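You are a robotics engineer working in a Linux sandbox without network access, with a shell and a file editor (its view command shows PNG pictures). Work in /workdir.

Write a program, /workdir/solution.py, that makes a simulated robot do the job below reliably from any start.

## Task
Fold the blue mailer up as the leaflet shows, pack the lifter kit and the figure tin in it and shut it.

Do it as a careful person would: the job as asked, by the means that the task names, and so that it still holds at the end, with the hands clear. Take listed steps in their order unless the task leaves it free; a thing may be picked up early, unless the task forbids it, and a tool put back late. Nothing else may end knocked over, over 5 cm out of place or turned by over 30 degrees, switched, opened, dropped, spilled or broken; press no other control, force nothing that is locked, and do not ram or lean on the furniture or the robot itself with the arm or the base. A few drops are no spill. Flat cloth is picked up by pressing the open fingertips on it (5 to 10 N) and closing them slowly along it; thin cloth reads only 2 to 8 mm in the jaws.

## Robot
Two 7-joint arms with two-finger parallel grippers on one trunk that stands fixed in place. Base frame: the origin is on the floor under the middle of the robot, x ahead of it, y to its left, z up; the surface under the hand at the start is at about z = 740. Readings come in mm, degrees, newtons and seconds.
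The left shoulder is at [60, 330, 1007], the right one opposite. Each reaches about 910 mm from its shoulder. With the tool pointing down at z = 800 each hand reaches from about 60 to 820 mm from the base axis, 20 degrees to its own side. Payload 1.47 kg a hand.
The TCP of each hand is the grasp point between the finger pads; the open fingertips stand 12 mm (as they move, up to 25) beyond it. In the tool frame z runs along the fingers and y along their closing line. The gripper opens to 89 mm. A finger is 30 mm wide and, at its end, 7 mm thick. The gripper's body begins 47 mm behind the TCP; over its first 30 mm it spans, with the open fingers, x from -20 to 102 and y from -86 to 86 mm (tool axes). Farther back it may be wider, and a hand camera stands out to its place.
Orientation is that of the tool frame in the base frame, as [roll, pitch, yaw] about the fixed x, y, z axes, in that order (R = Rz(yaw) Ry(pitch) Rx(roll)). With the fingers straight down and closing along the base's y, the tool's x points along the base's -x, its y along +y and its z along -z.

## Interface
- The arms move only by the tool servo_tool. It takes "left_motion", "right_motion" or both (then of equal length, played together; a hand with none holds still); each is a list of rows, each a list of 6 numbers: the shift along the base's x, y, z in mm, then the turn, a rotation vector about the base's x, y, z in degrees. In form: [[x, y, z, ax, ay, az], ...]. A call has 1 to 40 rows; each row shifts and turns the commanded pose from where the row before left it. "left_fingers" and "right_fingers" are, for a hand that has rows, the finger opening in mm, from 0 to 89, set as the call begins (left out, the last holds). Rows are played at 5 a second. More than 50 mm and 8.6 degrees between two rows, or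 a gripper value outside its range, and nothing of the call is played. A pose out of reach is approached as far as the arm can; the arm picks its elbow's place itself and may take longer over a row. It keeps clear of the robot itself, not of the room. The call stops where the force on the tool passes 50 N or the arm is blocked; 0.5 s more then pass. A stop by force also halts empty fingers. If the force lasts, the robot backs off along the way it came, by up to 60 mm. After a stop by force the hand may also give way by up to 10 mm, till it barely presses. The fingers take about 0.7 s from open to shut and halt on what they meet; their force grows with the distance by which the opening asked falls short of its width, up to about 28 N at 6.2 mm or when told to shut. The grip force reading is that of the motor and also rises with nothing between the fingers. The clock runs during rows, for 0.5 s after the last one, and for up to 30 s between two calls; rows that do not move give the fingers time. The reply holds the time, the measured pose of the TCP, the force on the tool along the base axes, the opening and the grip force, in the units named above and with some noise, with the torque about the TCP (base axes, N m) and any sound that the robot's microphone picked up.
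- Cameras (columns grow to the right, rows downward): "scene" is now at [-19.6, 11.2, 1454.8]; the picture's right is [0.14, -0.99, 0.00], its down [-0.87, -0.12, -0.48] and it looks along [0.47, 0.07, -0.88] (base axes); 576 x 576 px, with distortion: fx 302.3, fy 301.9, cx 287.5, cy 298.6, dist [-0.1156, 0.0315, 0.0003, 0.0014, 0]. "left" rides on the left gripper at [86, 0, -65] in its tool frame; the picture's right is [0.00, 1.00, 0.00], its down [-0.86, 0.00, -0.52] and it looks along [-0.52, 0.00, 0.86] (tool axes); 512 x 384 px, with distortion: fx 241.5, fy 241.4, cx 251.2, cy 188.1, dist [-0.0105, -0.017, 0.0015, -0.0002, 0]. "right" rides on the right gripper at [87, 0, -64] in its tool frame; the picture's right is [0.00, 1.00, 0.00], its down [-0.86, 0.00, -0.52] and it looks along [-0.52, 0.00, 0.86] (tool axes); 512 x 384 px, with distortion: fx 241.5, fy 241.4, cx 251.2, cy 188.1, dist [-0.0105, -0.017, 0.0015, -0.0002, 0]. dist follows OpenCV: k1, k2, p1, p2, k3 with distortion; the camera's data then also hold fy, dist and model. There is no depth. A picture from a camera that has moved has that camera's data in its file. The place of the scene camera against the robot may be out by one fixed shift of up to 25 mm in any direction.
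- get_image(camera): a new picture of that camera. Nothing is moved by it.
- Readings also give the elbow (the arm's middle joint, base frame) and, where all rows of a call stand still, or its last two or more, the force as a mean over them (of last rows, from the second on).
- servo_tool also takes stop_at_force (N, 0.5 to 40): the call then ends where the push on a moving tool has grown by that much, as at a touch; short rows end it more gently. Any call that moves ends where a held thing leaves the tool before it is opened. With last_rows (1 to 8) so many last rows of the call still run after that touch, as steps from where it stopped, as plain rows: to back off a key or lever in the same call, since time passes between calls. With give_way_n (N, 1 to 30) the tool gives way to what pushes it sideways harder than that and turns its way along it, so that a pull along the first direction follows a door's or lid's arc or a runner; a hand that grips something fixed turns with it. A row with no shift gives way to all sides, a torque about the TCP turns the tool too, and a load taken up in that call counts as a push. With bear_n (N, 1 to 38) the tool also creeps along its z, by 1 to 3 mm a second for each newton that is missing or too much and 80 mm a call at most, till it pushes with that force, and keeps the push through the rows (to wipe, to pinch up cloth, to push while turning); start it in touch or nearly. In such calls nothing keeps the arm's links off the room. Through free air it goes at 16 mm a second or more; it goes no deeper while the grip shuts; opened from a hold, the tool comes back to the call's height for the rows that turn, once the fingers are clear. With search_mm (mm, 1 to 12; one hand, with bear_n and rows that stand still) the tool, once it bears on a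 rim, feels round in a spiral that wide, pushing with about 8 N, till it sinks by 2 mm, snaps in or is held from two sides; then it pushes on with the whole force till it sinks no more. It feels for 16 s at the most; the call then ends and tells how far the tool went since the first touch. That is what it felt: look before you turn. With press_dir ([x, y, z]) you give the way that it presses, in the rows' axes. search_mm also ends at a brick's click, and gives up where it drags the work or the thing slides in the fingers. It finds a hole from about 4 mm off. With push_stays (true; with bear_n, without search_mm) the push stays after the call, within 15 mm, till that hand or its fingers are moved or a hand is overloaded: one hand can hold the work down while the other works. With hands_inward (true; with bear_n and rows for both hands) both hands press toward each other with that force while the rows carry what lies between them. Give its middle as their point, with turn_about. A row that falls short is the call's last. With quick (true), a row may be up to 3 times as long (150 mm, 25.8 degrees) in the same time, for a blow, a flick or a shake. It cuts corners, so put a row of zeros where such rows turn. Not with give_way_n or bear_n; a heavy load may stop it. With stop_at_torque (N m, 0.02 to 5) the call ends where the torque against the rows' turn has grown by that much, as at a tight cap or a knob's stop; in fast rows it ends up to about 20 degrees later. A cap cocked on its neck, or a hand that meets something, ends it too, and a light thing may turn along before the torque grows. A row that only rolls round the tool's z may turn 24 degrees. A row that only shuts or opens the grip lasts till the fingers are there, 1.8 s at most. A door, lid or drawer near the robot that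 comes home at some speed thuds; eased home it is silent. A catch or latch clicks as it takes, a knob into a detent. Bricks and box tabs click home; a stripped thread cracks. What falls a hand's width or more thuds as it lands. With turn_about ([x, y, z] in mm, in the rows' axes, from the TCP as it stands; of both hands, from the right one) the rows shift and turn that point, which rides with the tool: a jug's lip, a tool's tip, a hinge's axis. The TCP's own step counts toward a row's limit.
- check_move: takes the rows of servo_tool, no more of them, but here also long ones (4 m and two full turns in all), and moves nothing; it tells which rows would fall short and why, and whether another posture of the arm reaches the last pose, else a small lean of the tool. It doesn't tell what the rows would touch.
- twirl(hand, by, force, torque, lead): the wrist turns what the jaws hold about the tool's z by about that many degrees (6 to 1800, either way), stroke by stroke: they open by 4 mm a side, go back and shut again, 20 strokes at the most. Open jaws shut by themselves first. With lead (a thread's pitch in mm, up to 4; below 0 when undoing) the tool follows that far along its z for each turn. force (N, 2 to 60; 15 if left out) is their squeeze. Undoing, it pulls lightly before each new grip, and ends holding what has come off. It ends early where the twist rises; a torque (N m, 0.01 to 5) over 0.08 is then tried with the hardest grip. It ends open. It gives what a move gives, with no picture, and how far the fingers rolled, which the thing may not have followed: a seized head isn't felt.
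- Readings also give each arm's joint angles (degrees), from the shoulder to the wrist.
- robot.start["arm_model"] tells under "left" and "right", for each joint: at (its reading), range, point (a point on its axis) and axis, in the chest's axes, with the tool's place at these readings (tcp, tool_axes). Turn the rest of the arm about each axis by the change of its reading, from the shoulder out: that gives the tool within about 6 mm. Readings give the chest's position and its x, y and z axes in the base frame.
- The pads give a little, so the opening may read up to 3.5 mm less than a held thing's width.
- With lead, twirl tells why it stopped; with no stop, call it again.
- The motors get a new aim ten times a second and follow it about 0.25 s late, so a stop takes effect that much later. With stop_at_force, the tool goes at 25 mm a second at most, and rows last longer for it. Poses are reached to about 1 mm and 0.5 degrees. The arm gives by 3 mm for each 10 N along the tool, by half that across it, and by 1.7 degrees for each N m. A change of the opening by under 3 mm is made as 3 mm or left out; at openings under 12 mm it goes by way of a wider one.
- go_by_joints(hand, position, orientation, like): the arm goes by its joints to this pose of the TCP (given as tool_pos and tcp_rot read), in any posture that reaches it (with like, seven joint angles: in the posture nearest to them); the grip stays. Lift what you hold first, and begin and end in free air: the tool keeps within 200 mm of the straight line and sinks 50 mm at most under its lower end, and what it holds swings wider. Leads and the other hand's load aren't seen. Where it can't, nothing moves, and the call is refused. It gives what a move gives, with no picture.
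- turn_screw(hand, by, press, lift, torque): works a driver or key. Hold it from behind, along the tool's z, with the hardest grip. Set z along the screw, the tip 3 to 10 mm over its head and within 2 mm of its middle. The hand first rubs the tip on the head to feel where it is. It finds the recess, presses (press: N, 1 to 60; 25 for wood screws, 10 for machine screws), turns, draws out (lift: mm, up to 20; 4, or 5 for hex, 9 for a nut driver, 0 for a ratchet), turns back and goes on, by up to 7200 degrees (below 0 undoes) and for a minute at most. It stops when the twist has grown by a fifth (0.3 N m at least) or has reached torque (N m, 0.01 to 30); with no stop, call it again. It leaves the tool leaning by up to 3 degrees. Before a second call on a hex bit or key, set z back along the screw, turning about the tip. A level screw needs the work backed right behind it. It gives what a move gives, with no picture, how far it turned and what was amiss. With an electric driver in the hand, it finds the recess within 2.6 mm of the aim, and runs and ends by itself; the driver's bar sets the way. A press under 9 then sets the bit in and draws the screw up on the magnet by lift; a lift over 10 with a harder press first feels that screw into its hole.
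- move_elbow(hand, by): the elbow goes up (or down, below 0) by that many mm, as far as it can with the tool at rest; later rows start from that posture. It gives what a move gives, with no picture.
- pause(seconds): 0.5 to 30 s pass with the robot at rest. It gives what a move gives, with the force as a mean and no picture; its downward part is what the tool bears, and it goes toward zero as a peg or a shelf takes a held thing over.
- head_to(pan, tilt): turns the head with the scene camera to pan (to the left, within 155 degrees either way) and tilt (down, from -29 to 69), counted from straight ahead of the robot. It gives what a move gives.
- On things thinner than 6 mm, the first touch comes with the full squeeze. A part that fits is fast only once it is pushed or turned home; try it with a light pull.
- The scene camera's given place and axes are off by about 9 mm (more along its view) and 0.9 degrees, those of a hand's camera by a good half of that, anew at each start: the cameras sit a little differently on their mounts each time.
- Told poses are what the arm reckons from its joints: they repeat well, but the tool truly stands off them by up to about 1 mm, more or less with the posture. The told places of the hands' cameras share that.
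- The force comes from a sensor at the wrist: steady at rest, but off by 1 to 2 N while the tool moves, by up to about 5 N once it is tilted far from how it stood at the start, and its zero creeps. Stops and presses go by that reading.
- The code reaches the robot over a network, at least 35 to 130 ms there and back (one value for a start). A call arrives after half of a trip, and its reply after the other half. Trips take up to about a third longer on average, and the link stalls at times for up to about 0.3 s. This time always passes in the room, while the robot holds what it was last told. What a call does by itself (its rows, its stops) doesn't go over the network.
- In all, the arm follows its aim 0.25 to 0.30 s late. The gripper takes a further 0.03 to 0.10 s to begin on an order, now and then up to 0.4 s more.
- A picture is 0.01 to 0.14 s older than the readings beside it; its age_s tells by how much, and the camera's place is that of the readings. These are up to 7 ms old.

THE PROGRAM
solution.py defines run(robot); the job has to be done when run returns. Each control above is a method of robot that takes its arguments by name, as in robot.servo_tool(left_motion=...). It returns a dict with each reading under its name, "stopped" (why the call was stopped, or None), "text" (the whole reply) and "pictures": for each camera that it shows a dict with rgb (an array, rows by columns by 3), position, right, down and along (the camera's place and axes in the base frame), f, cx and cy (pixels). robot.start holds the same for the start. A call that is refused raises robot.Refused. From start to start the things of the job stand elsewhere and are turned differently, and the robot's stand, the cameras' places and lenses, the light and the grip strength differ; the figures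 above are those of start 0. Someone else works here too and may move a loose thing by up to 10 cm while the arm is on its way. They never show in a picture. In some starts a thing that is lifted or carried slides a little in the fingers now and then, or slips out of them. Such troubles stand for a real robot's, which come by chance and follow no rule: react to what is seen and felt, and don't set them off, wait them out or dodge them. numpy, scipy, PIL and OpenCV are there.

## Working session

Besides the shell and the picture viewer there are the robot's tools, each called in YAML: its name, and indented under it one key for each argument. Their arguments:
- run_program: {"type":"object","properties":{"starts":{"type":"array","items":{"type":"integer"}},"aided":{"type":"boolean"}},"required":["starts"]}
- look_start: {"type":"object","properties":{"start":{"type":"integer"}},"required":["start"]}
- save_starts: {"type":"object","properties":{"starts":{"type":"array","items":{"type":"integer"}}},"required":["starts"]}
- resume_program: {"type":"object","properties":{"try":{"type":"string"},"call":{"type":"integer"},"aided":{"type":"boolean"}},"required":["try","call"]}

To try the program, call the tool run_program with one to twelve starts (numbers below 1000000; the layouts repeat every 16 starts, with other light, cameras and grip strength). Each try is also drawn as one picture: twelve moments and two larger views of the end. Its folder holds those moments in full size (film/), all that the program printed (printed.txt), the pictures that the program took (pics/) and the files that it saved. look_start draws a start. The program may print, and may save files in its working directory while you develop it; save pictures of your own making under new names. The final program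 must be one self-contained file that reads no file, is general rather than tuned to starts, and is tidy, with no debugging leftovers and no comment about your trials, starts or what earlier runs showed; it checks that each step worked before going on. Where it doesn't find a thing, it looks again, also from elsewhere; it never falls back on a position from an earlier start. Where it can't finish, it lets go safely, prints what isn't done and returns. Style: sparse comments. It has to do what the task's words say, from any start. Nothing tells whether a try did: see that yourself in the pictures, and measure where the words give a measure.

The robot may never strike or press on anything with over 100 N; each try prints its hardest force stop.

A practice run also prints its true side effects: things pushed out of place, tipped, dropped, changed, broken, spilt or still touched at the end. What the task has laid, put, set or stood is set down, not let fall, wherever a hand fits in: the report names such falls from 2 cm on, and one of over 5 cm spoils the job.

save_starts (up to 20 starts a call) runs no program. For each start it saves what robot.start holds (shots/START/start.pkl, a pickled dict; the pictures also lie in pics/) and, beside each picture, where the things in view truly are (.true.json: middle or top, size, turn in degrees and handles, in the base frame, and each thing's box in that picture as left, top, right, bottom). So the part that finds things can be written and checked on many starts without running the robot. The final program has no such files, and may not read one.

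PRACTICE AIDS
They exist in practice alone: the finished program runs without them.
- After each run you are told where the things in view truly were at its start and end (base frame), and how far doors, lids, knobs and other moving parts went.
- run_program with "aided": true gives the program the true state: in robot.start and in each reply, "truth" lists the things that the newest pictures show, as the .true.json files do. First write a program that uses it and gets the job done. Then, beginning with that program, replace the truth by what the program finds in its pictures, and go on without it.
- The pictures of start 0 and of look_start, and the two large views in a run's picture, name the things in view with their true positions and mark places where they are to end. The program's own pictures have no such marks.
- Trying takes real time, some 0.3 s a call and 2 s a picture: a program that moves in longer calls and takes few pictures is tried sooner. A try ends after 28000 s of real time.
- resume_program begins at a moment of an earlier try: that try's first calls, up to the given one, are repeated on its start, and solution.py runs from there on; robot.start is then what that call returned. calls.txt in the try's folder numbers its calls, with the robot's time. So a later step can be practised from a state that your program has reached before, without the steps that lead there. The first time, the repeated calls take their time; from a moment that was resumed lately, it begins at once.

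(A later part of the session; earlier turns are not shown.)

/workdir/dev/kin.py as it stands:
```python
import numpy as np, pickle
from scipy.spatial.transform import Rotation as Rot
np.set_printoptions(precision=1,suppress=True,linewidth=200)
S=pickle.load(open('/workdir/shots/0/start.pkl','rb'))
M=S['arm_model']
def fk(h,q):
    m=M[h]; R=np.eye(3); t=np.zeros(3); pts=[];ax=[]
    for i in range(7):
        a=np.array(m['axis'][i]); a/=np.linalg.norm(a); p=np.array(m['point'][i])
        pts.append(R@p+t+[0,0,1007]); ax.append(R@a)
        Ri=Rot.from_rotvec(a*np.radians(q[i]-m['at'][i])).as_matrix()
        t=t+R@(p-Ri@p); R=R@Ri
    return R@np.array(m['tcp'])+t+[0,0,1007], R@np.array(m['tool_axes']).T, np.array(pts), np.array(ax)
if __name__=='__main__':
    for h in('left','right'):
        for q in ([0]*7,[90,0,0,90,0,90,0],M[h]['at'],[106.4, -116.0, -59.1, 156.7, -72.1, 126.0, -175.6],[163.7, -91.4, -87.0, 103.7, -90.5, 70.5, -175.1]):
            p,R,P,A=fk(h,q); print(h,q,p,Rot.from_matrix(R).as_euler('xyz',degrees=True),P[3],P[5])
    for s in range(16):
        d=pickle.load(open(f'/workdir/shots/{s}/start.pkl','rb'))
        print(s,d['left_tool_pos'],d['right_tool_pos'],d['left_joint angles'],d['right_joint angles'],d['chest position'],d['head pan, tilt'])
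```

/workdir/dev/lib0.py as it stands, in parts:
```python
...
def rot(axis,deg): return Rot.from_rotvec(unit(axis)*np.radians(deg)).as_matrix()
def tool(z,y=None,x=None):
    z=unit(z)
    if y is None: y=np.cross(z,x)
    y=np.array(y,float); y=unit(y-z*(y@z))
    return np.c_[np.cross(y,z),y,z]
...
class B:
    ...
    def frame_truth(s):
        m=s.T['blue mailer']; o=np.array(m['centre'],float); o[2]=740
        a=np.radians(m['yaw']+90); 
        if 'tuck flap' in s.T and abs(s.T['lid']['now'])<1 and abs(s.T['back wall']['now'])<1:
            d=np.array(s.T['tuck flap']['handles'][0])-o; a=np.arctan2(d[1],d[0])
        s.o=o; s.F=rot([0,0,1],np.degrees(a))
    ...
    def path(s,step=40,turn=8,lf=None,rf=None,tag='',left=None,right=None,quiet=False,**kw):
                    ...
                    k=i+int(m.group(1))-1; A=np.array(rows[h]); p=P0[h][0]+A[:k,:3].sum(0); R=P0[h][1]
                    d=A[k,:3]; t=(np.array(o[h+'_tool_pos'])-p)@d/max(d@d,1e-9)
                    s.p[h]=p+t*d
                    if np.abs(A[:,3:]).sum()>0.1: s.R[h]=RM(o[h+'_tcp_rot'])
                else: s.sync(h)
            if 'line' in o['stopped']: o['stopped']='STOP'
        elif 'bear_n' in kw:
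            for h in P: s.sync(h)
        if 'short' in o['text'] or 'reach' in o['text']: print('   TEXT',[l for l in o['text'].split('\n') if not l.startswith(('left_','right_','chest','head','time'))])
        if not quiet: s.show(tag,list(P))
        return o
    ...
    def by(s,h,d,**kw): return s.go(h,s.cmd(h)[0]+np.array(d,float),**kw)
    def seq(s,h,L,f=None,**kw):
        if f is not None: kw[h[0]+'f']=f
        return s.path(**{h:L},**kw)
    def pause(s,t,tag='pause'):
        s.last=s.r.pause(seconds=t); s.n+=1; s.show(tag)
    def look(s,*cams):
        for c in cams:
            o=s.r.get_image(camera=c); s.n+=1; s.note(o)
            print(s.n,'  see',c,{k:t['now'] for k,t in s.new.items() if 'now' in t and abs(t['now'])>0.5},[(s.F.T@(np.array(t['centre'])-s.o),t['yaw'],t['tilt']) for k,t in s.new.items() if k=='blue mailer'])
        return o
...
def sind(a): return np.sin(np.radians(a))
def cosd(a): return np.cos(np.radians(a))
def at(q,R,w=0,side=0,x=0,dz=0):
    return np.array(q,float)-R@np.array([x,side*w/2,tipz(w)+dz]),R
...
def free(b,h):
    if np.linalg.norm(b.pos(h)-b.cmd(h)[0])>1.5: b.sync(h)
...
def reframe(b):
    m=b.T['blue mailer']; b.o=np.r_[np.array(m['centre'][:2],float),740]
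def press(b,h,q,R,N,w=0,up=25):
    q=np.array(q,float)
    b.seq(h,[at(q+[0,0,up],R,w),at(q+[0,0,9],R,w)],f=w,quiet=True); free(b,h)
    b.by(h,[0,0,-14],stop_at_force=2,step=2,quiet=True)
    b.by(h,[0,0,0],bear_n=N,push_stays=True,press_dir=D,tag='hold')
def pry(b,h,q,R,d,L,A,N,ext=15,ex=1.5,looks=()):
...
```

View /workdir/runs/021_start9/film.png

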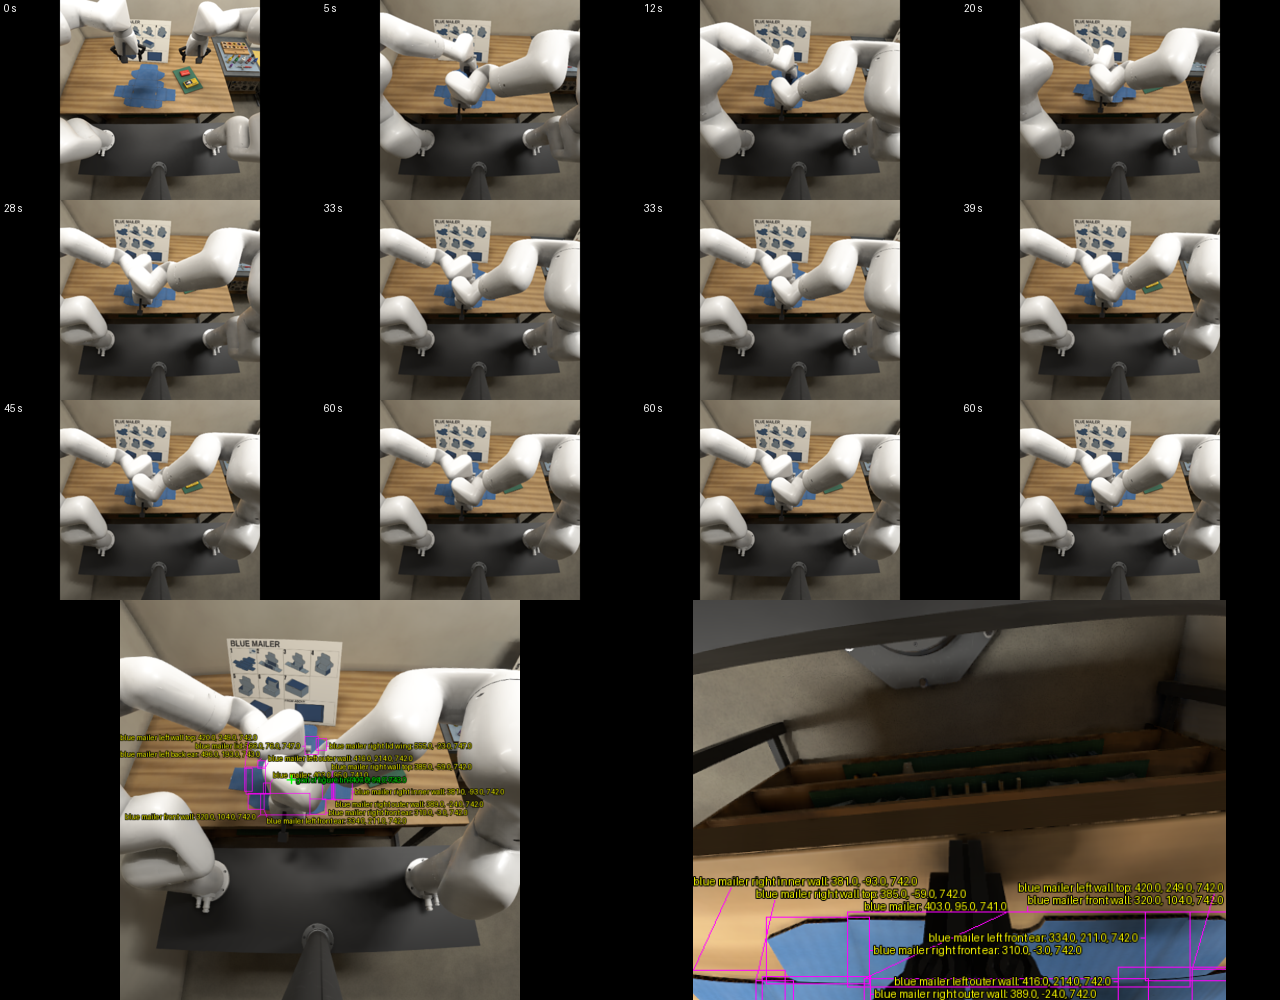

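```bash
cd /workdir; python3 - <<'E'
import sys; sys.path.insert(0,'dev')
from kin import *
for h in ('left','right'):
    m=M[h]; print(h,m['range'])
    p,R,P,A=fk(h,[0]*7); print(p,R.round(2)); print(np.c_[P,A.round(2)])
    p,R,P,A=fk(h,m['at']); print('tool frame',((P-p)@R).round(), (A@R).round(2))
E
cat runs/021*/calls.txt | cut -c1-220 | sed -n 36,42p
```

```text
left [[-175.0, 175.0], [-116.0, 118.0], [-175.0, 175.0], [-3.0, 181.0], [-175.0, 175.0], [-95.0, 178.0], [-175.0, 175.0]]
[ -40.9  330.1 1889.3] [[-1. -0.  0.]
 [ 0. -1. -0.]
 [ 0. -0.  1.]]
[[  60.   330.  1007.     0.     0.    -1. ]
 [  60.   330.  1007.    -0.     1.     0. ]
 [  60.   330.  1300.     0.    -0.    -1. ]
 [ 112.6  330.  1300.    -0.     1.    -0. ]
 [  35.   330.  1642.4    0.     0.    -1. ]
 [  35.   330.  1642.4   -0.     1.    -0. ]
 [ -41.   330.  1739.5   -0.     0.    -1. ]]
tool frame [[ 411.   95.  -29.]
 [ 411.   95.  -29.]
 [ 427.  203. -301.]
 [ 378.  186. -310.]
 [  66.   38. -247.]
 [  66.   38. -247.]
 [   0.    0. -150.]] [[ 0.   0.   1. ]
 [-1.   0.1  0. ]
 [-0.1 -0.4  0.9]
 [-0.3  0.9  0.3]
 [ 0.8  0.5 -0.4]
 [-0.5  0.9 -0. ]
 [ 0.  -0.  -1. ]]
right [[-175.0, 175.0], [-116.0, 118.0], [-175.0, 175.0], [-3.0, 181.0], [-175.0, 175.0], [-95.0, 178.0], [-175.0, 175.0]]
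[ -41.1 -330.1 1889.2] [[-1.  0. -0.]
 [-0. -1. -0.]
 [-0. -0.  1.]]
[[  60.  -330.  1007.     0.     0.     1. ]
 [  60.  -330.  1007.    -0.     1.     0. ]
 [  60.  -330.  1300.    -0.    -0.     1. ]
 [ 112.5 -330.  1300.    -0.     1.     0. ]
 [  35.  -330.1 1642.5   -0.    -0.     1. ]
 [  35.  -330.1 1642.5   -0.     1.     0. ]
 [ -41.1 -330.1 1739.4   -0.    -0.     1. ]]
tool frame [[ 380. -187.   34.]
 [ 380. -187.   34.]
 [ 391. -276. -244.]
 [ 347. -249. -255.]
 [  60.  -47. -247.]
 [  60.  -47. -247.]
 [  -0.   -0. -150.]] [[ 0.  -0.  -1. ]
 [ 1.   0.1  0. ]
 [ 0.  -0.3 -0.9]
 [ 0.6  0.8 -0.2]
 [-0.8  0.6  0.2]
 [ 0.6  0.8  0. ]
 [ 0.   0.   1. ]]
36 47.8 s servo_tool
37 47.8 s get_image
38 49.4 s servo_tool
39 49.5 s get_image
40 60.0 s pause
41 60.1 s get_image
42 60.1 s get_image
```

View /workdir/runs/021_start9/film/08_45s.png

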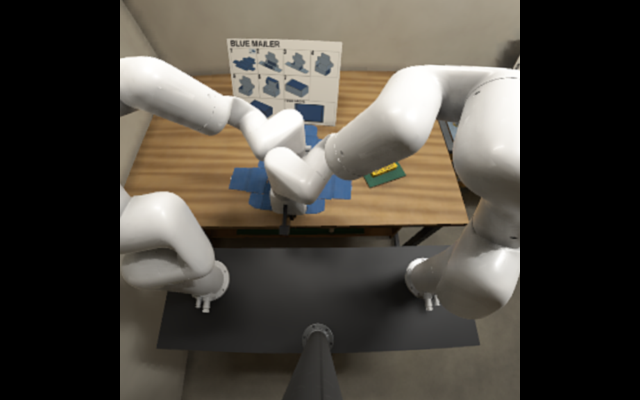

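```bash
cd /workdir; python3 - <<'E'
s=open('dev/lib0.py').read()
s=s.replace("""if 'short' in o['text'] or 'reach' in o['text']: print('   TEXT',[l for l in o['text'].split('\\n') if not l.startswith(('left_','right_','chest','head','time'))])""",
"""ex=[l for l in o['text'].split('\\n') if l and not l.startswith(('left_','right_','chest','head','time')) and 'joints allow' not in l and 'on the row' not in l and not (o['stopped']=='STOP' and 'line' in l)]
        if ex and ex!=getattr(s,'ex',None): print('   TEXT',str(ex)[:260])
        s.ex=ex""")
open('dev/lib0.py','w').write(s)
E
cat > dev/e5.py <<'E'
def run(robot):
    b=B(robot); b.frame_truth()
    Rd=tool(D,x=-U); Ra=rot(U,-35)@tool(D,x=U)
    b.path(left=[([60,100,150],tool(D,x=-V)),([85,30,100],Ra)],right=[([-150,-60,150],Rd),([-150,-30,100],Rd)],lf=0,rf=0,quiet=True)
    press(b,'left',[90,-30,0],Ra,10)
    pry(b,'right',[-114.5,-30,0],Rd,U,166,35,4,ex=1.2,looks=(20,))
    b.by('left',[0,0,40],quiet=True); free(b,'left'); b.look('left'); reframe(b)
    press(b,'left',[0,-30,0],Ra,22)
    b.look('right'); reframe(b)
    pry(b,'right',[-114.5,-30,0],Rd,U,63,46,10,looks=(20,30,38))
    b.pause(10); b.look('right','scene')
E
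cat dev/lib0.py dev/e5.py > solution.py
```

```text
(no output)
```

run_program:
  starts: [9]
  aided: true

```text
start 9: the program ran to its end; ended at 58 s after 41 calls; force stops 0; side effects: swap box is still touched; picture: runs/022_start9/film.png
truly, at the start (base frame, mm): blue mailer middle [391.0, 98.0, 741.0], turned -96.0 degrees; lifter kit middle [457.0, -238.0, 759.0], turned 113.0 degrees; blue mailer inside top [395.0, 98.0, 743.0], turned -96.0 degrees; figure tin middle [551.0, -204.0, 758.0], turned 106.0 degrees; swap goods board middle [504.0, -221.0, 745.0], turned 110.0 degrees; blue mailer right inner wall middle [372.0, -90.0, 741.0], turned to -0.0 degrees (shut 90.0, open 0.0); blue mailer back wall middle [473.0, 90.0, 741.0], turned to -0.0 degrees (shut 90.0, open 0.0); blue mailer left back ear middle [483.0, 197.0, 741.0], turned to 0.0 degrees (shut 90.0, open 0.0); blue mailer left outer wall middle [403.0, 218.0, 741.0], turned to -0.0 degrees (shut 90.0, open 0.0); blue mailer right wall top middle [375.0, -56.0, 741.0], turned to -0.0 degrees (shut 90.0, open 0.0); blue mailer right back ear middle [461.0, -17.0, 741.0], turned to 0.0 degrees (shut 90.0, open 0.0); blue mailer left wall top middle [406.0, 252.0, 741.0], turned to -0.0 degrees (shut 90.0, open 0.0); blue mailer right lid wing middle [544.0, -18.0, 741.0], turned to 0.0 degrees (shut 90.0, open 0.0); blue mailer lid middle [554.0, 82.0, 741.0], turned to -0.0 degrees (shut 90.0, open 0.0); blue mailer left lid wing middle [564.0, 181.0, 741.0], turned to 0.0 degrees (shut 90.0, open 0.0); blue mailer right outer wall middle [379.0, -21.0, 741.0], turned to -0.0 degrees (shut 90.0, open 0.0)
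truly, at the end (base frame, mm): blue mailer middle [406.0, 96.0, 741.0], turned -95.0 degrees; lifter kit middle [457.0, -238.0, 759.0], turned 113.0 degrees; blue mailer inside top [410.0, 95.0, 743.0], turned -95.0 degrees; figure tin middle [551.0, -204.0, 758.0], turned 106.0 degrees; blue mailer front wall middle [324.0, 103.0, 742.0], turned to 0.5 degrees (shut 90.0, open 0.0); blue mailer back wall middle [489.0, 88.0, 746.0], turned to 7.4 degrees (shut 90.0, open 0.0); blue mailer right outer wall middle [395.0, -24.0, 742.0], turned to 0.0 degrees (shut 90.0, open 0.0); blue mailer right front ear middle [315.0, -4.0, 742.0], turned to 0.0 degrees (shut 90.0, open 0.0); blue mailer right back ear middle [477.0, -19.0, 745.0], turned to 0.0 degrees (shut 90.0, open 0.0); blue mailer left outer wall middle [417.0, 215.0, 742.0], turned to 0.1 degrees (shut 90.0, open 0.0); blue mailer right wall top middle [392.0, -59.0, 742.0], turned to -0.0 degrees (shut 90.0, open 0.0); blue mailer left front ear middle [334.0, 210.0, 742.0], turned to 0.0 degrees (shut 90.0, open 0.0); blue mailer left back ear middle [497.0, 195.0, 745.0], turned to 0.0 degrees (shut 90.0, open 0.0); blue mailer lid middle [569.0, 81.0, 756.0], turned to -0.2 degrees (shut 90.0, open 0.0); blue mailer left wall top middle [420.0, 250.0, 742.0], turned to 0.0 degrees (shut 90.0, open 0.0); blue mailer right inner wall middle [389.0, -93.0, 742.0], turned to -0.0 degrees (shut 90.0, open 0.0)
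truly, parts that move: blue mailer right inner wall turns from 90 (shut) to 0 (open) degrees: -0 at the start, -0 to -0 on the way, -0 at the end; blue mailer back wall turns from 90 (shut) to 0 (open) degrees: -0 at the start, -0 to 31.5 on the way, 7.4 at the end; blue mailer left back ear turns from 90 (shut) to 0 (open) degrees: 0 at the start, 0 to 0 on the way, 0 at the end; blue mailer left outer wall turns from 90 (shut) to 0 (open) degrees: -0 at the start, -0 to 0.3 on the way, 0.1 at the end; blue mailer right wall top turns from 90 (shut) to 0 (open) degrees: -0 at the start, -0 to -0 on the way, -0 at the end; blue mailer right back ear turns from 90 (shut) to 0 (open) degrees: 0 at the start, 0 to 0 on the way, 0 at the end; blue mailer left wall top turns from 90 (shut) to 0 (open) degrees: -0 at the start, -0 to -0 on the way, 0 at the end; blue mailer right lid wing turns from 90 (shut) to 0 (open) degrees: 0 at the start, 0 to 0 on the way, 0 at the end
4 hold l [ 90.1 -15.3  24.8] e[0. 0. 0.] F[-3.3  0.3  6.7] w0.0 
7 push r [-125.6  -30.2   24.9] e[-0.4 -0.2 -0.4] F[-3.1 -0.3  0.1] w0.0 
8 push r [-125.   -29.7   25.2] e[-1.8  0.3 -0.1] F[-4.5 -0.6  0.6] w0.0 
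9 lift r [-112.8  -30.1   81.6] e[-4.9 -0.1 -0.5] F[-10.4  -0.9   1.6] w0.0 
10   see right {'back wall': 16.3, 'front wall': 8.5} [(array([ 7.1, -0.3, 16. ]), -96.0, 17)]
11 lift r [-90.8 -29.3 122.2] e[-4.7  0.7  1.7] F[-10.6  -0.8   4.9] w0.0 
12   see right {'back wall': 31.5, 'front wall': 10.0} [(array([14. ,  0.5, 29. ]), -96.0, 32)]
14   see right {'back wall': 5.7} [(array([ 5.1, -0.5,  7. ]), -96.0, 6)]
16   see left {'back wall': 6.2} [(array([ 5.1, -0.5,  7. ]), -96.0, 6)]
19 hold l [  1.2 -16.4  24. ] e[0. 0. 0.] F[-5.8  1.2 13.3] w0.0 
20   see right {'back wall': 6.8} [(array([0., 0., 1.]), -96.0, 0)]
23 push r [-127.4  -30.3   25. ] e[-3.4  0.6 -0.1] F[-4.  -0.8  0.8] w0.0 
24 push r [-126.   -30.4   25.1] e[-4.   0.4  0. ] F[-5.3 -1.3  1.5] w0.0 
25 push r [-124.   -30.7   25.2] e[-4.   0.1  0.1] F[-6.8 -0.5  1.5] w0.0 
26 push r [-123.1  -30.4   25.1] e[-5.1  0.4  0. ] F[-7.6 -1.3  1.8] w0.0 
27 push r [-122.   -30.5   25.1] e[-6.   0.4  0. ] F[-9.1 -0.8  2.2] w0.0 
28 push r [-120.6  -30.2   25.3] e[-6.6  0.7  0.2] F[-10.1  -1.1   2.4] w0.0 
29 lift r [-102.8  -31.1   46.6] e[ 0.7 -0.2 -0. ] F[-0.1  0.1 -0.3] w0.0 
30   see right {'back wall': 7.4} [(array([10. ,  0.1,  1. ]), -95.0, 0)]
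31 lift r [-97.1 -30.7  57. ] e[0.2 0.2 0.4] F[-0.3 -0.  -0.1] w0.0 
32   see right {'back wall': 7.4} [(array([10. ,  0.1,  1. ]), -95.0, 0)]
33 lift r [-91.3 -30.8  64. ] e[0.1 0.1 0.1] F[-0.2 -0.1 -0.2] w0.0 
34   see right {'back wall': 7.4} [(array([10. ,  0.1,  1. ]), -95.0, 0)]
35 lift r [-83.9 -30.4  71. ] e[0.7 0.4 0.6] F[-0.3 -0.3 -0.2] w0.0 
36   see right {'back wall': 7.4} [(array([10. ,  0.1,  1. ]), -95.0, 0)]
38   see right {'back wall': 7.4} [(array([10. ,  0.1,  1. ]), -95.0, 0)]
39 pause l [  8.6 -16.2  24. ] e[7.4 0.2 0. ] F[ 1.8  1.5 22.2] w0.0 | r [-109.6  -30.3   70.5] e[-0.   0.5  0.1] F[-0.1 -0.   0.1] w0.0 
40   see right {'back wall': 7.4} [(array([10. ,  0.1,  1. ]), -95.0, 0)]
41   see scene {'back wall': 7.4} [(array([10. ,  0.1,  1. ]), -95.0, 0)]
```

```bash
cd /workdir; head -16 runs/022*/printed.txt | cut -c1-300
```

```text
4 hold l [ 90.1 -15.3  24.8] e[0. 0. 0.] F[-3.3  0.3  6.7] w0.0 
7 push r [-125.6  -30.2   24.9] e[-0.4 -0.2 -0.4] F[-3.1 -0.3  0.1] w0.0 
8 push r [-125.   -29.7   25.2] e[-1.8  0.3 -0.1] F[-4.5 -0.6  0.6] w0.0 
9 lift r [-112.8  -30.1   81.6] e[-4.9 -0.1 -0.5] F[-10.4  -0.9   1.6] w0.0 
10   see right {'back wall': 16.3, 'front wall': 8.5} [(array([ 7.1, -0.3, 16. ]), -96.0, 17)]
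11 lift r [-90.8 -29.3 122.2] e[-4.7  0.7  1.7] F[-10.6  -0.8   4.9] w0.0 
12   see right {'back wall': 31.5, 'front wall': 10.0} [(array([14. ,  0.5, 29. ]), -96.0, 32)]
14   see right {'back wall': 5.7} [(array([ 5.1, -0.5,  7. ]), -96.0, 6)]
16   see left {'back wall': 6.2} [(array([ 5.1, -0.5,  7. ]), -96.0, 6)]
19 hold l [  1.2 -16.4  24. ] e[0. 0. 0.] F[-5.8  1.2 13.3] w0.0 
20   see right {'back wall': 6.8} [(array([0., 0., 1.]), -96.0, 0)]
23 push r [-127.4  -30.3   25. ] e[-3.4  0.6 -0.1] F[-4.  -0.8  0.8] w0.0 
24 push r [-126.   -30.4   25.1] e[-4.   0.4  0. ] F[-5.3 -1.3  1.5] w0.0 
25 push r [-124.   -30.7   25.2] e[-4.   0.1  0.1] F[-6.8 -0.5  1.5] w0.0 
26 push r [-123.1  -30.4   25.1] e[-5.1  0.4  0. ] F[-7.6 -1.3  1.8] w0.0 
27 push r [-122.   -30.5   25.1] e[-6.   0.4  0. ] F[-9.1 -0.8  2.2] w0.0 
```

```bash
cd /workdir; cat > dev/e6.py <<'E'
def run(robot):
    b=B(robot); b.look('right'); b.frame_truth(); b.F=rot(Z,-6)
    b.by('left',[0,0,40],quiet=True)
    b.path(left=[([0,40,120],tool(D,x=-V)),([-45,40,100],rot(U,-20)@rot(V,-20)@tool(D,x=-U))],right=[([-100,-200,120],None)],quiet=True)
    press(b,'left',[-25,20,0],rot(U,-20)@rot(V,-20)@tool(D,x=-U),25)
    R=rot(U,40)@tool(D,x=-U)
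    def pt(th,v=-62,r=183): return at([51.5+r*cosd(th),v,1.5+r*sind(th)],R,x=-15*min(1,th/60)*-1,dz=0)
    b.seq('right',[at([235,-100,60],R),at([235,-100,7],R),at([235,-62,7],R)],tag='under'); b.look('right')
    cur=2
    for A,back,wait in ((30,5,0),(50,10,0),(50,10,15),(70,20,0),(90,30,0),(110,40,0),(110,40,15)):
        b.seq('right',[pt(t) for t in np.arange(cur,A+.1,2.5)],tag=f'A{A}'); b.look('right')
        if wait: b.pause(wait); b.look('right')
        b.seq('right',[pt(t) for t in np.arange(A,back-.1,-2.5)],quiet=True); b.look('right'); cur=back
    b.pause(25); b.look('right','scene')
E
cat dev/lib0.py dev/e6.py > solution.py
```

```text
(no output)
```

resume_program:
  try: "022_start9"
  call: 21
  aided: true

```text
start 9: the program ran to its end; ended at 171 s after 43 calls; force stops 0; side effects: swap box is still touched; picture: runs/023_start9/film.png
truly, at the start (base frame, mm): blue mailer middle [391.0, 98.0, 741.0], turned -96.0 degrees; lifter kit middle [457.0, -238.0, 759.0], turned 113.0 degrees; blue mailer inside top [395.0, 98.0, 743.0], turned -96.0 degrees; figure tin middle [551.0, -204.0, 758.0], turned 106.0 degrees; swap goods board middle [504.0, -221.0, 745.0], turned 110.0 degrees; blue mailer right inner wall middle [372.0, -90.0, 741.0], turned to -0.0 degrees (shut 90.0, open 0.0); blue mailer back wall middle [473.0, 90.0, 741.0], turned to -0.0 degrees (shut 90.0, open 0.0); blue mailer left back ear middle [483.0, 197.0, 741.0], turned to 0.0 degrees (shut 90.0, open 0.0); blue mailer left outer wall middle [403.0, 218.0, 741.0], turned to -0.0 degrees (shut 90.0, open 0.0); blue mailer right wall top middle [375.0, -56.0, 741.0], turned to -0.0 degrees (shut 90.0, open 0.0); blue mailer right back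 ear middle [461.0, -17.0, 741.0], turned to 0.0 degrees (shut 90.0, open 0.0); blue mailer left wall top middle [406.0, 252.0, 741.0], turned to -0.0 degrees (shut 90.0, open 0.0); blue mailer right lid wing middle [544.0, -18.0, 741.0], turned to 0.0 degrees (shut 90.0, open 0.0); blue mailer lid middle [554.0, 82.0, 741.0], turned to -0.0 degrees (shut 90.0, open 0.0); blue mailer left lid wing middle [564.0, 181.0, 741.0], turned to 0.0 degrees (shut 90.0, open 0.0); blue mailer right outer wall middle [379.0, -21.0, 741.0], turned to -0.0 degrees (shut 90.0, open 0.0)
truly, at the end (base frame, mm): blue mailer middle [400.0, 98.0, 741.0], turned -93.0 degrees; lifter kit middle [457.0, -238.0, 759.0], turned 113.0 degrees; blue mailer inside top [404.0, 98.0, 743.0], turned -93.0 degrees; figure tin middle [551.0, -204.0, 758.0], turned 106.0 degrees; blue mailer front wall middle [318.0, 102.0, 742.0], turned to 0.1 degrees (shut 90.0, open 0.0); blue mailer left front ear middle [324.0, 209.0, 742.0], turned to 0.0 degrees (shut 90.0, open 0.0); blue mailer left outer wall middle [406.0, 218.0, 742.0], turned to 0.0 degrees (shut 90.0, open 0.0); blue mailer back wall middle [483.0, 94.0, 746.0], turned to 7.5 degrees (shut 90.0, open 0.0); blue mailer right lid wing middle [559.0, -9.0, 756.0], turned to 0.0 degrees (shut 90.0, open 0.0); blue mailer left wall top middle [408.0, 253.0, 742.0], turned to -0.0 degrees (shut 90.0, open 0.0); blue mailer left back ear middle [487.0, 202.0, 745.0], turned to 0.0 degrees (shut 90.0, open 0.0); blue mailer right front ear middle [314.0, -5.0, 742.0], turned to 0.0 degrees (shut 90.0, open 0.0); blue mailer tuck flap middle [641.0, 87.0, 765.0], turned to 0.9 degrees (shut 90.0, open 0.0); blue mailer right outer wall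 middle [395.0, -22.0, 742.0], turned to 0.0 degrees (shut 90.0, open 0.0); blue mailer lid middle [564.0, 91.0, 756.0], turned to -0.7 degrees (shut 90.0, open 0.0); blue mailer left inner wall middle [409.0, 287.0, 742.0], turned to -0.0 degrees (shut 90.0, open 0.0)
truly, parts that move: blue mailer right inner wall turns from 90 (shut) to 0 (open) degrees: -0 at the start, -0 to -0 on the way, -0 at the end; blue mailer back wall turns from 90 (shut) to 0 (open) degrees: -0 at the start, -0 to 31.5 on the way, 7.5 at the end; blue mailer left back ear turns from 90 (shut) to 0 (open) degrees: 0 at the start, 0 to 0 on the way, 0 at the end; blue mailer left outer wall turns from 90 (shut) to 0 (open) degrees: -0 at the start, -0 to 0.3 on the way, 0 at the end; blue mailer right wall top turns from 90 (shut) to 0 (open) degrees: -0 at the start, -0 to -0 on the way, -0 at the end; blue mailer right back ear turns from 90 (shut) to 0 (open) degrees: 0 at the start, 0 to 0 on the way, 0 at the end; blue mailer left wall top turns from 90 (shut) to 0 (open) degrees: -0 at the start, -0 to -0 on the way, -0 at the end; blue mailer right lid wing turns from 90 (shut) to 0 (open) degrees: 0 at the start, 0 to 0 on the way, 0 at the end
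ray([2.9, 1.3, 2. ]), -93.0, 0)]
12   see right {'tuck flap': 0.9, 'lid': 0.9, 'back wall': 11.4} [(array([2.9, 1.3, 1. ]), -93.0, 0)]
13 A50 r [181.5 -77.6 159.5] e[-0.1  0.1 -0.8] F[-0.2  0.5 -0.6] w0.0 
14   see right {'back wall': 7.5, 'lid': -0.7, 'tuck flap': 0.9} [(array([3.8, 2.4, 1. ]), -93.0, 0)]
16   see right {'tuck flap': 0.9, 'lid': -0.7, 'back wall': 7.5} [(array([3.8, 2.4, 1. ]), -93.0, 0)]
17 A50 r [181.5 -76.9 160.1] e[-0.1  0.7 -0.2] F[ 0.3  0.1 -0.8] w0.0 
18   see right {'back wall': 7.5, 'lid': -0.7, 'tuck flap': 0.9} [(array([3.8, 2.4, 1. ]), -93.0, 0)]
19 pause l [-29.7  27.8  28.9] e[2.  0.6 0. ] F[-2.5  1.8 23.5] w0.0 | r [181.9 -76.9 160.1] e[ 0.3  0.8 -0.2] F[ 0.   0.5 -1.1] w0.0 
20   see right {'back wall': 7.5, 'lid': -0.7, 'tuck flap': 0.9} [(array([3.8, 2.4, 1. ]), -93.0, 0)]
22   see right {'tuck flap': 0.9, 'lid': -0.7, 'back wall': 7.5} [(array([3.8, 2.4, 1. ]), -93.0, 0)]
23 A70 r [128.9 -77.4 191.4] e[-0.2  0.3 -0.7] F[ 0.3  0.4 -0.7] w0.0 
24   see right {'back wall': 7.5} [(array([3.8, 2.4, 1. ]), -93.0, 0)]
26   see right {'tuck flap': 0.9, 'back wall': 7.5, 'lid': -0.7} [(array([3.8, 2.4, 1. ]), -93.0, 0)]
27 A90 r [ 66.6 -77.7 203.1] e[ 0.1 -0.  -0.1] F[ 0.3  0.5 -0.8] w0.0 
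28   see right {'back wall': 7.5, 'lid': -0.7} [(array([3.8, 2.4, 1. ]), -93.0, 0)]
30   see right {'back wall': 7.5, 'tuck flap': 0.9, 'lid': -0.7} [(array([3.8, 2.4, 1. ]), -93.0, 0)]
31 A110 r [  4.3 -77.9 191.3] e[ 0.4 -0.2 -0.8] F[ 0.2  0.2 -0.6] w0.0 
32   see right {'back wall': 7.5, 'lid': -0.7} [(array([3.8, 2.4, 1. ]), -93.0, 0)]
34   see right {'back wall': 7.5, 'tuck flap': 0.9, 'lid': -0.7} [(array([3.9, 1.4, 1. ]), -93.0, 0)]
35 A110 r [  4.4 -77.8 191.3] e[ 0.4 -0.1 -0.8] F[ 0.3  0.2 -0.4] w0.0 
36   see right {'back wall': 7.5, 'lid': -0.7} [(array([3.9, 1.4, 1. ]), -93.0, 0)]
37 pause l [-29.2  27.3  28.9] e[2.5 0.2 0. ] F[-2.2  1.7 25.7] w0.0 | r [  4.  -77.7 191.5] e[ 0.1 -0.  -0.6] F[ 0.3  0.3 -0.5] w0.0 
38   see right {'back wall': 7.5, 'lid': -0.7} [(array([3.9, 1.4, 1. ]), -93.0, 0)]
40   see right {'back wall': 7.5, 'tuck flap': 0.9, 'lid': -0.7} [(array([3.9, 1.4, 1. ]), -93.0, 0)]
41 pause l [-29.   27.2  28.8] e[ 2.7  0.1 -0.1] F[-1.8  1.3 25.3] w0.0 | r [201.5 -77.5 137.8] e[-0.2  0.2  0. ] F[ 0.2  0.5 -0.6] w0.0 
42   see right {'back wall': 7.5, 'tuck flap': 0.9, 'lid': -0.7} [(array([3.9, 1.4, 1. ]), -93.0, 0)]
43   see scene {'back wall': 7.5, 'tuck flap': 0.9, 'lid': -0.7} [(array([3.9, 1.4, 1. ]), -93.0, 0)]
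```

```bash
cd /workdir; head -22 runs/023*/printed.txt | cut -c1-200
```

```text
1   see right {'back wall': 6.8} [(array([396.,  97., 741.]), -96.0, 0)]
6 hold l [-31.7  27.1  28.9] e[0. 0. 0.] F[-5.9  2.4 27.1] w0.0 
7 under r [234.9 -77.3  25.3] e[-0.1  0.4 -0.4] F[ 0.  -0.4 -0.9] w0.0 
8   see right {'back wall': 10.7} [(array([1. , 0.1, 1. ]), -95.0, 0)]
9 A30 r [218.5 -77.9 110.4] e[ 0.4 -0.2  0.1] F[ 0.8 -1.5 -1.7] w0.0 
10   see right {'tuck flap': 0.9, 'back wall': 29.9, 'lid': 8.9} [(array([2.9, 1.3, 2. ]), -93.0, 0)]
12   see right {'tuck flap': 0.9, 'lid': 0.9, 'back wall': 11.4} [(array([2.9, 1.3, 1. ]), -93.0, 0)]
13 A50 r [181.5 -77.6 159.5] e[-0.1  0.1 -0.8] F[-0.2  0.5 -0.6] w0.0 
14   see right {'back wall': 7.5, 'lid': -0.7, 'tuck flap': 0.9} [(array([3.8, 2.4, 1. ]), -93.0, 0)]
16   see right {'tuck flap': 0.9, 'lid': -0.7, 'back wall': 7.5} [(array([3.8, 2.4, 1. ]), -93.0, 0)]
17 A50 r [181.5 -76.9 160.1] e[-0.1  0.7 -0.2] F[ 0.3  0.1 -0.8] w0.0 
18   see right {'back wall': 7.5, 'lid': -0.7, 'tuck flap': 0.9} [(array([3.8, 2.4, 1. ]), -93.0, 0)]
19 pause l [-29.7  27.8  28.9] e[2.  0.6 0. ] F[-2.5  1.8 23.5] w0.0 | r [181.9 -76.9 160.1] e[ 0.3  0.8 -0.2] F[ 0.   0.5 -1.1] w0.0 
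20   see right {'back wall': 7.5, 'lid': -0.7, 'tuck flap': 0.9} [(array([3.8, 2.4, 1. ]), -93.0, 0)]
22   see right {'tuck flap': 0.9, 'lid': -0.7, 'back wall': 7.5} [(array([3.8, 2.4, 1. ]), -93.0, 0)]
23 A70 r [128.9 -77.4 191.4] e[-0.2  0.3 -0.7] F[ 0.3  0.4 -0.7] w0.0 
24   see right {'back wall': 7.5} [(array([3.8, 2.4, 1. ]), -93.0, 0)]
26   see right {'tuck flap': 0.9, 'back wall': 7.5, 'lid': -0.7} [(array([3.8, 2.4, 1. ]), -93.0, 0)]
27 A90 r [ 66.6 -77.7 203.1] e[ 0.1 -0.  -0.1] F[ 0.3  0.5 -0.8] w0.0 
28   see right {'back wall': 7.5, 'lid': -0.7} [(array([3.8, 2.4, 1. ]), -93.0, 0)]
30   see right {'back wall': 7.5, 'tuck flap': 0.9, 'lid': -0.7} [(array([3.8, 2.4, 1. ]), -93.0, 0)]
31 A110 r [  4.3 -77.9 191.3] e[ 0.4 -0.2 -0.8] F[ 0.2  0.2 -0.6] w0.0 
```

```bash
cd /workdir; cat > dev/e6.py <<'E'
def run(robot):
    b=B(robot); b.look('right'); b.frame_truth(); b.F=rot(Z,-6)
    b.by('left',[0,0,40],quiet=True)
    b.path(left=[([0,40,120],tool(D,x=-V)),([-45,40,100],rot(U,-20)@rot(V,-20)@tool(D,x=-U))],right=[([-100,-200,120],None)],quiet=True)
    press(b,'left',[-25,20,0],rot(U,-20)@rot(V,-20)@tool(D,x=-U),32)
    R=rot(U,48)@tool(D,x=-U)
    def pt(th,r=183): return at([51.5+r*cosd(th),max(-62,min(-30,-62+th*1.0)),1.5+r*sind(th)],R,x=15*min(1,th/60),dz=0)
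    b.seq('right',[at([235,-100,60],R),at([235,-100,7],R),at([235,-62,7],R)],tag='under'); b.look('right')
    cur=2
    for A,back,wait in ((25,2,0),(45,5,0),(45,5,15),(70,20,0),(90,30,0),(110,40,0),(110,40,15)):
        b.seq('right',[pt(t) for t in np.arange(cur,A+.1,2.5)],tag=f'A{A}'); b.look('right')
        if wait: b.pause(wait); b.look('right')
        b.seq('right',[pt(t) for t in np.arange(A,back-.1,-2.5)],tag='back'); b.look('right'); cur=back
    b.pause(25); b.look('right','scene')
E
cat dev/lib0.py dev/e6.py > solution.py
```

```text
(no output)
```

resume_program:
  try: "022_start9"
  call: 21
  aided: true

```text
start 9: the program ran to its end; ended at 170 s after 43 calls; force stops 1, the hardest at 50 N; side effects: swap box is still touched; picture: runs/024_start9/film.png
truly, at the start (base frame, mm): blue mailer middle [391.0, 98.0, 741.0], turned -96.0 degrees; lifter kit middle [457.0, -238.0, 759.0], turned 113.0 degrees; blue mailer inside top [395.0, 98.0, 743.0], turned -96.0 degrees; figure tin middle [551.0, -204.0, 758.0], turned 106.0 degrees; swap goods board middle [504.0, -221.0, 745.0], turned 110.0 degrees; blue mailer right inner wall middle [372.0, -90.0, 741.0], turned to -0.0 degrees (shut 90.0, open 0.0); blue mailer back wall middle [473.0, 90.0, 741.0], turned to -0.0 degrees (shut 90.0, open 0.0); blue mailer left back ear middle [483.0, 197.0, 741.0], turned to 0.0 degrees (shut 90.0, open 0.0); blue mailer left outer wall middle [403.0, 218.0, 741.0], turned to -0.0 degrees (shut 90.0, open 0.0); blue mailer right wall top middle [375.0, -56.0, 741.0], turned to -0.0 degrees (shut 90.0, open 0.0); blue mailer right back ear middle [461.0, -17.0, 741.0], turned to 0.0 degrees (shut 90.0, open 0.0); blue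 mailer left wall top middle [406.0, 252.0, 741.0], turned to -0.0 degrees (shut 90.0, open 0.0); blue mailer right lid wing middle [544.0, -18.0, 741.0], turned to 0.0 degrees (shut 90.0, open 0.0); blue mailer lid middle [554.0, 82.0, 741.0], turned to -0.0 degrees (shut 90.0, open 0.0); blue mailer left lid wing middle [564.0, 181.0, 741.0], turned to 0.0 degrees (shut 90.0, open 0.0); blue mailer right outer wall middle [379.0, -21.0, 741.0], turned to -0.0 degrees (shut 90.0, open 0.0)
truly, at the end (base frame, mm): blue mailer middle [403.0, 105.0, 741.0], turned -85.0 degrees; lifter kit middle [457.0, -238.0, 759.0], turned 113.0 degrees; blue mailer inside top [407.0, 106.0, 743.0], turned -85.0 degrees; figure tin middle [551.0, -204.0, 758.0], turned 106.0 degrees; blue mailer front wall middle [321.0, 99.0, 742.0], turned to 1.3 degrees (shut 90.0, open 0.0); blue mailer left front ear middle [313.0, 206.0, 742.0], turned to 0.1 degrees (shut 90.0, open 0.0); blue mailer left outer wall middle [394.0, 225.0, 742.0], turned to 0.7 degrees (shut 90.0, open 0.0); blue mailer right lid wing middle [572.0, 19.0, 769.0], turned to 0.0 degrees (shut 90.0, open 0.0); blue mailer back wall middle [485.0, 112.0, 749.0], turned to 14.1 degrees (shut 90.0, open 0.0); blue mailer left back ear middle [475.0, 219.0, 749.0], turned to 0.0 degrees (shut 90.0, open 0.0); blue mailer tuck flap middle [639.0, 125.0, 787.0], turned to 0.2 degrees (shut 90.0, open 0.0); blue mailer lid middle [564.0, 118.0, 769.0], turned to -0.3 degrees (shut 90.0, open 0.0); blue mailer right front ear middle [331.0, -8.0, 742.0], turned to 0.0 degrees (shut 90.0, open 0.0); blue mailer right outer wall middle [413.0, -14.0, 742.0], turned to 0.1 degrees (shut 90.0, open 0.0); blue mailer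 right back ear middle [492.0, 5.0, 749.0], turned to 0.0 degrees (shut 90.0, open 0.0); blue mailer right wall top middle [416.0, -49.0, 742.0], turned to -0.0 degrees (shut 90.0, open 0.0)
truly, parts that move: blue mailer right inner wall turns from 90 (shut) to 0 (open) degrees: -0 at the start, -0 to -0 on the way, -0 at the end; blue mailer back wall turns from 90 (shut) to 0 (open) degrees: -0 at the start, -0 to 46.3 on the way, 14.1 at the end; blue mailer left back ear turns from 90 (shut) to 0 (open) degrees: 0 at the start, 0 to 0 on the way, 0 at the end; blue mailer left outer wall turns from 90 (shut) to 0 (open) degrees: -0 at the start, -0 to 0.7 on the way, 0.7 at the end; blue mailer right wall top turns from 90 (shut) to 0 (open) degrees: -0 at the start, -0 to -0 on the way, -0 at the end; blue mailer right back ear turns from 90 (shut) to 0 (open) degrees: 0 at the start, 0 to 0 on the way, 0 at the end; blue mailer left wall top turns from 90 (shut) to 0 (open) degrees: -0 at the start, -0 to -0 on the way, -0 at the end; blue mailer right lid wing turns from 90 (shut) to 0 (open) degrees: 0 at the start, 0 to 0 on the way, 0 at the end
w0.0 | r [228.  -58.9  84.1] e[ 0.4 -0.5 -0.6] F[ 1.5  0.2 -0.5] w0.0 
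20   see right {'back wall': 24.4, 'lid': 2.5} [(array([6.3, 6.7, 1. ]), -88.0, 0)]
   TEXT ['stops so far: 1, the hardest at 50 N']
21 back r [235.1 -75.6  32.8] e[ 0.  -0.5 -0.9] F[ 0.   0.5 -0.6] w0.0 
22   see right {'front wall': 1.3, 'left outer wall': 0.7, 'back wall': 14.1} [(array([6. , 9.7, 1. ]), -85.0, 0)]
23 A70 r [129.  -48.3 188.3] e[-0.1 -0.2 -1.5] F[ 0.3  0.2 -0.9] w0.0 
24   see right {'front wall': 1.3, 'left outer wall': 0.7, 'back wall': 14.1} [(array([6. , 9.7, 1. ]), -85.0, 0)]
25 back r [228.5 -60.4  79.9] e[ 0.  -0.3 -0.5] F[-0.   0.3 -0.6] w0.0 
26   see right {'front wall': 1.3, 'left outer wall': 0.7, 'back wall': 14.1} [(array([6. , 9.7, 1. ]), -85.0, 0)]
27 A90 r [ 66.4 -48.5 199.9] e[-0.1 -0.4 -0.9] F[ 0.4  0.5 -0.6] w0.0 
28   see right {'front wall': 1.3, 'left outer wall': 0.7, 'back wall': 14.1} [(array([6. , 9.7, 1. ]), -85.0, 0)]
29 back r [217.8 -49.9 108.5] e[ 0.3  0.2 -0.8] F[ 0.   0.6 -0.4] w0.0 
30   see right {'front wall': 1.3, 'left outer wall': 0.7, 'back wall': 14.1} [(array([6. , 9.7, 1. ]), -85.0, 0)]
31 A110 r [  3.8 -48.8 188.7] e[-0.1 -0.7 -1.1] F[ 0.2  0.4 -0.6] w0.0 
32   see right {'front wall': 1.3, 'left outer wall': 0.7, 'back wall': 14.1} [(array([6. , 9.7, 1. ]), -85.0, 0)]
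33 back r [202.2 -48.5 134.5] e[ 0.5 -0.4 -0.9] F[ 0.2  0.1 -0.4] w0.0 
34   see right {'front wall': 1.3, 'left outer wall': 0.7, 'back wall': 14.1} [(array([6. , 9.7, 1. ]), -85.0, 0)]
35 A110 r [  3.9 -49.  188.4] e[ 0.  -0.9 -1.4] F[ 0.4  0.2 -0.9] w0.0 
36   see right {'front wall': 1.3, 'left outer wall': 0.7, 'back wall': 14.1} [(array([6. , 9.7, 1. ]), -85.0, 0)]
37 pause l [-27.3  29.1  29.9] e[3.9 1.7 1. ] F[-0.5  0.   5.1] w0.0 | r [  4.1 -48.7 188.8] e[ 0.2 -0.6 -1. ] F[ 0.5  0.4 -0.6] w0.0 
38   see right {'front wall': 1.3, 'left outer wall': 0.7, 'back wall': 14.1} [(array([6. , 9.7, 1. ]), -85.0, 0)]
39 back r [202.2 -48.1 135.1] e[ 0.6 -0.  -0.3] F[ 0.2  0.3 -0.3] w0.0 
40   see right {'front wall': 1.3, 'left outer wall': 0.7, 'back wall': 14.1} [(array([6. , 9.7, 1. ]), -85.0, 0)]
41 pause l [-27.3  29.1  29.9] e[3.9 1.7 1. ] F[-0.5  0.1  5.1] w0.0 | r [201.6 -48.1 134.8] e[-0.1  0.  -0.6] F[-0.   0.3 -0.4] w0.0 
42   see right {'front wall': 1.3, 'left outer wall': 0.7, 'back wall': 14.1} [(array([6.1, 8.7, 1. ]), -85.0, 0)]
43   see scene {'front wall': 1.3, 'left outer wall': 0.7, 'back wall': 14.1} [(array([6.1, 8.7, 1. ]), -85.0, 0)]
```

```bash
cd /workdir; head -22 runs/024*/printed.txt | cut -c1-200
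```

```text
1   see right {'back wall': 6.8} [(array([396.,  97., 741.]), -96.0, 0)]
6 hold l [-31.2  27.4  28.9] e[0. 0. 0.] F[-5.7  1.5 28.4] w0.0 
7 under r [236.9 -81.2  21.9] e[ 1.9 -1.1 -1.4] F[ 0.5 -0.4 -0.4] w0.0 
8   see right {'back wall': 10.5} [(array([1. , 0.1, 1. ]), -96.0, 0)]
9 A25 r [223.7 -55.   93.3] e[-0.5  0.6 -0.4] F[ 0.3 -0.4 -2.2] w0.0 
10   see right {'tuck flap': 1.2, 'lid': 9.1, 'back wall': 29.5} [(array([2.8, 2.3, 1. ]), -93.0, 0)]
11 back r [235.  -77.4  25.2] e[ 0.   0.2 -0.6] F[-0.1  0.6 -0.7] w0.0 
12   see right {'tuck flap': 1.3, 'lid': 0.7, 'back wall': 10.7} [(array([2.8, 2.3, 1. ]), -93.0, 0)]
13 A45 r [193.2 -47.9 146.1] e[0.  0.2 0. ] F[ 0.9 -0.6 -1.7] w0.0 
14   see right {'tuck flap': 2.1, 'back wall': 46.3, 'lid': 10.6} [(array([4.6, 4.5, 1. ]), -91.0, 0)]
15 back r [234.8 -75.2  33.3] e[-0.2 -0.1 -0.4] F[ 0.2  0.4 -0.5] w0.0 
16   see right {'tuck flap': 1.4, 'back wall': 17.7, 'lid': 0.7} [(array([4.6, 4.5, 1. ]), -91.0, 0)]
   TEXT ['stops so far: 1, the hardest at 50 N', 'stopped in row 9 (left hand): the force on the tool passed its limit at 50 N (the readings are from after the stop); the commanded pose is now the mea
17 A45 r [227.7 -58.4  84.7] e[0. 0. 0.] F[ 0.6  0.2 -0.8] w0.0 stopped in row 9 (left hand): the force on the tool passed its limit at 50 N (the readings are from after the stop); the commanded pose 
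18   see right {'back wall': 24.6, 'lid': 2.5} [(array([6.3, 6.7, 1. ]), -88.0, 0)]
19 pause l [-28.   29.   29.4] e[3.2 1.6 0.5] F[-1.6  0.1  6. ] w0.0 | r [228.  -58.9  84.1] e[ 0.4 -0.5 -0.6] F[ 1.5  0.2 -0.5] w0.0 
20   see right {'back wall': 24.4, 'lid': 2.5} [(array([6.3, 6.7, 1. ]), -88.0, 0)]
   TEXT ['stops so far: 1, the hardest at 50 N']
21 back r [235.1 -75.6  32.8] e[ 0.  -0.5 -0.9] F[ 0.   0.5 -0.6] w0.0 
22   see right {'front wall': 1.3, 'left outer wall': 0.7, 'back wall': 14.1} [(array([6. , 9.7, 1. ]), -85.0, 0)]
23 A70 r [129.  -48.3 188.3] e[-0.1 -0.2 -1.5] F[ 0.3  0.2 -0.9] w0.0 
24   see right {'front wall': 1.3, 'left outer wall': 0.7, 'back wall': 14.1} [(array([6. , 9.7, 1. ]), -85.0, 0)]
```

```bash
cd /workdir; cat > dev/e6.py <<'E'
def run(robot):
    b=B(robot); b.look('right'); b.frame_truth(); b.F=rot(Z,-6)
    b.by('left',[0,0,40],quiet=True)
    Rh=rot(U,-25)@rot(V,-20)@tool(D,x=-U)
    b.path(left=[([0,40,120],tool(D,x=-V)),([-45,40,100],Rh)],right=[([-100,-200,120],None)],quiet=True)
    press(b,'left',[-25,10,0],Rh,22); b.look('left'); reframe(b)
    R=rot(U,35)@tool(D,x=-U)
    def pt(th): return at([51.5+215*cosd(th),-5,1.5+219*sind(th)-np.interp(th,[7,40],[21,14])],R,x=15)
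    b.seq('right',[at([280,-100,120],R,x=15),at([280,-5,80],R,x=15),at([280,-5,7],R,x=15),pt(7)],tag='under'); b.look('right')
    cur=7
    for A,back,wait in ((45,10,0),(45,10,15),(70,15,0),(90,20,0),(90,20,0),(110,25,0),(110,25,15)):
        b.seq('right',[pt(t) for t in np.arange(cur,A+.1,2.5)],tag=f'A{A}'); b.look('right')
        if wait: b.pause(wait); b.look('right')
        b.seq('right',[pt(t) for t in np.arange(A,back-.1,-2.5)],tag='back'); b.look('right'); cur=back
    b.pause(25); b.look('right','scene')
E
sed -i "s/'on the row' not in l/'stops so far' not in l/" dev/lib0.py
cat dev/lib0.py dev/e6.py > solution.py
```

```text
(no output)
```

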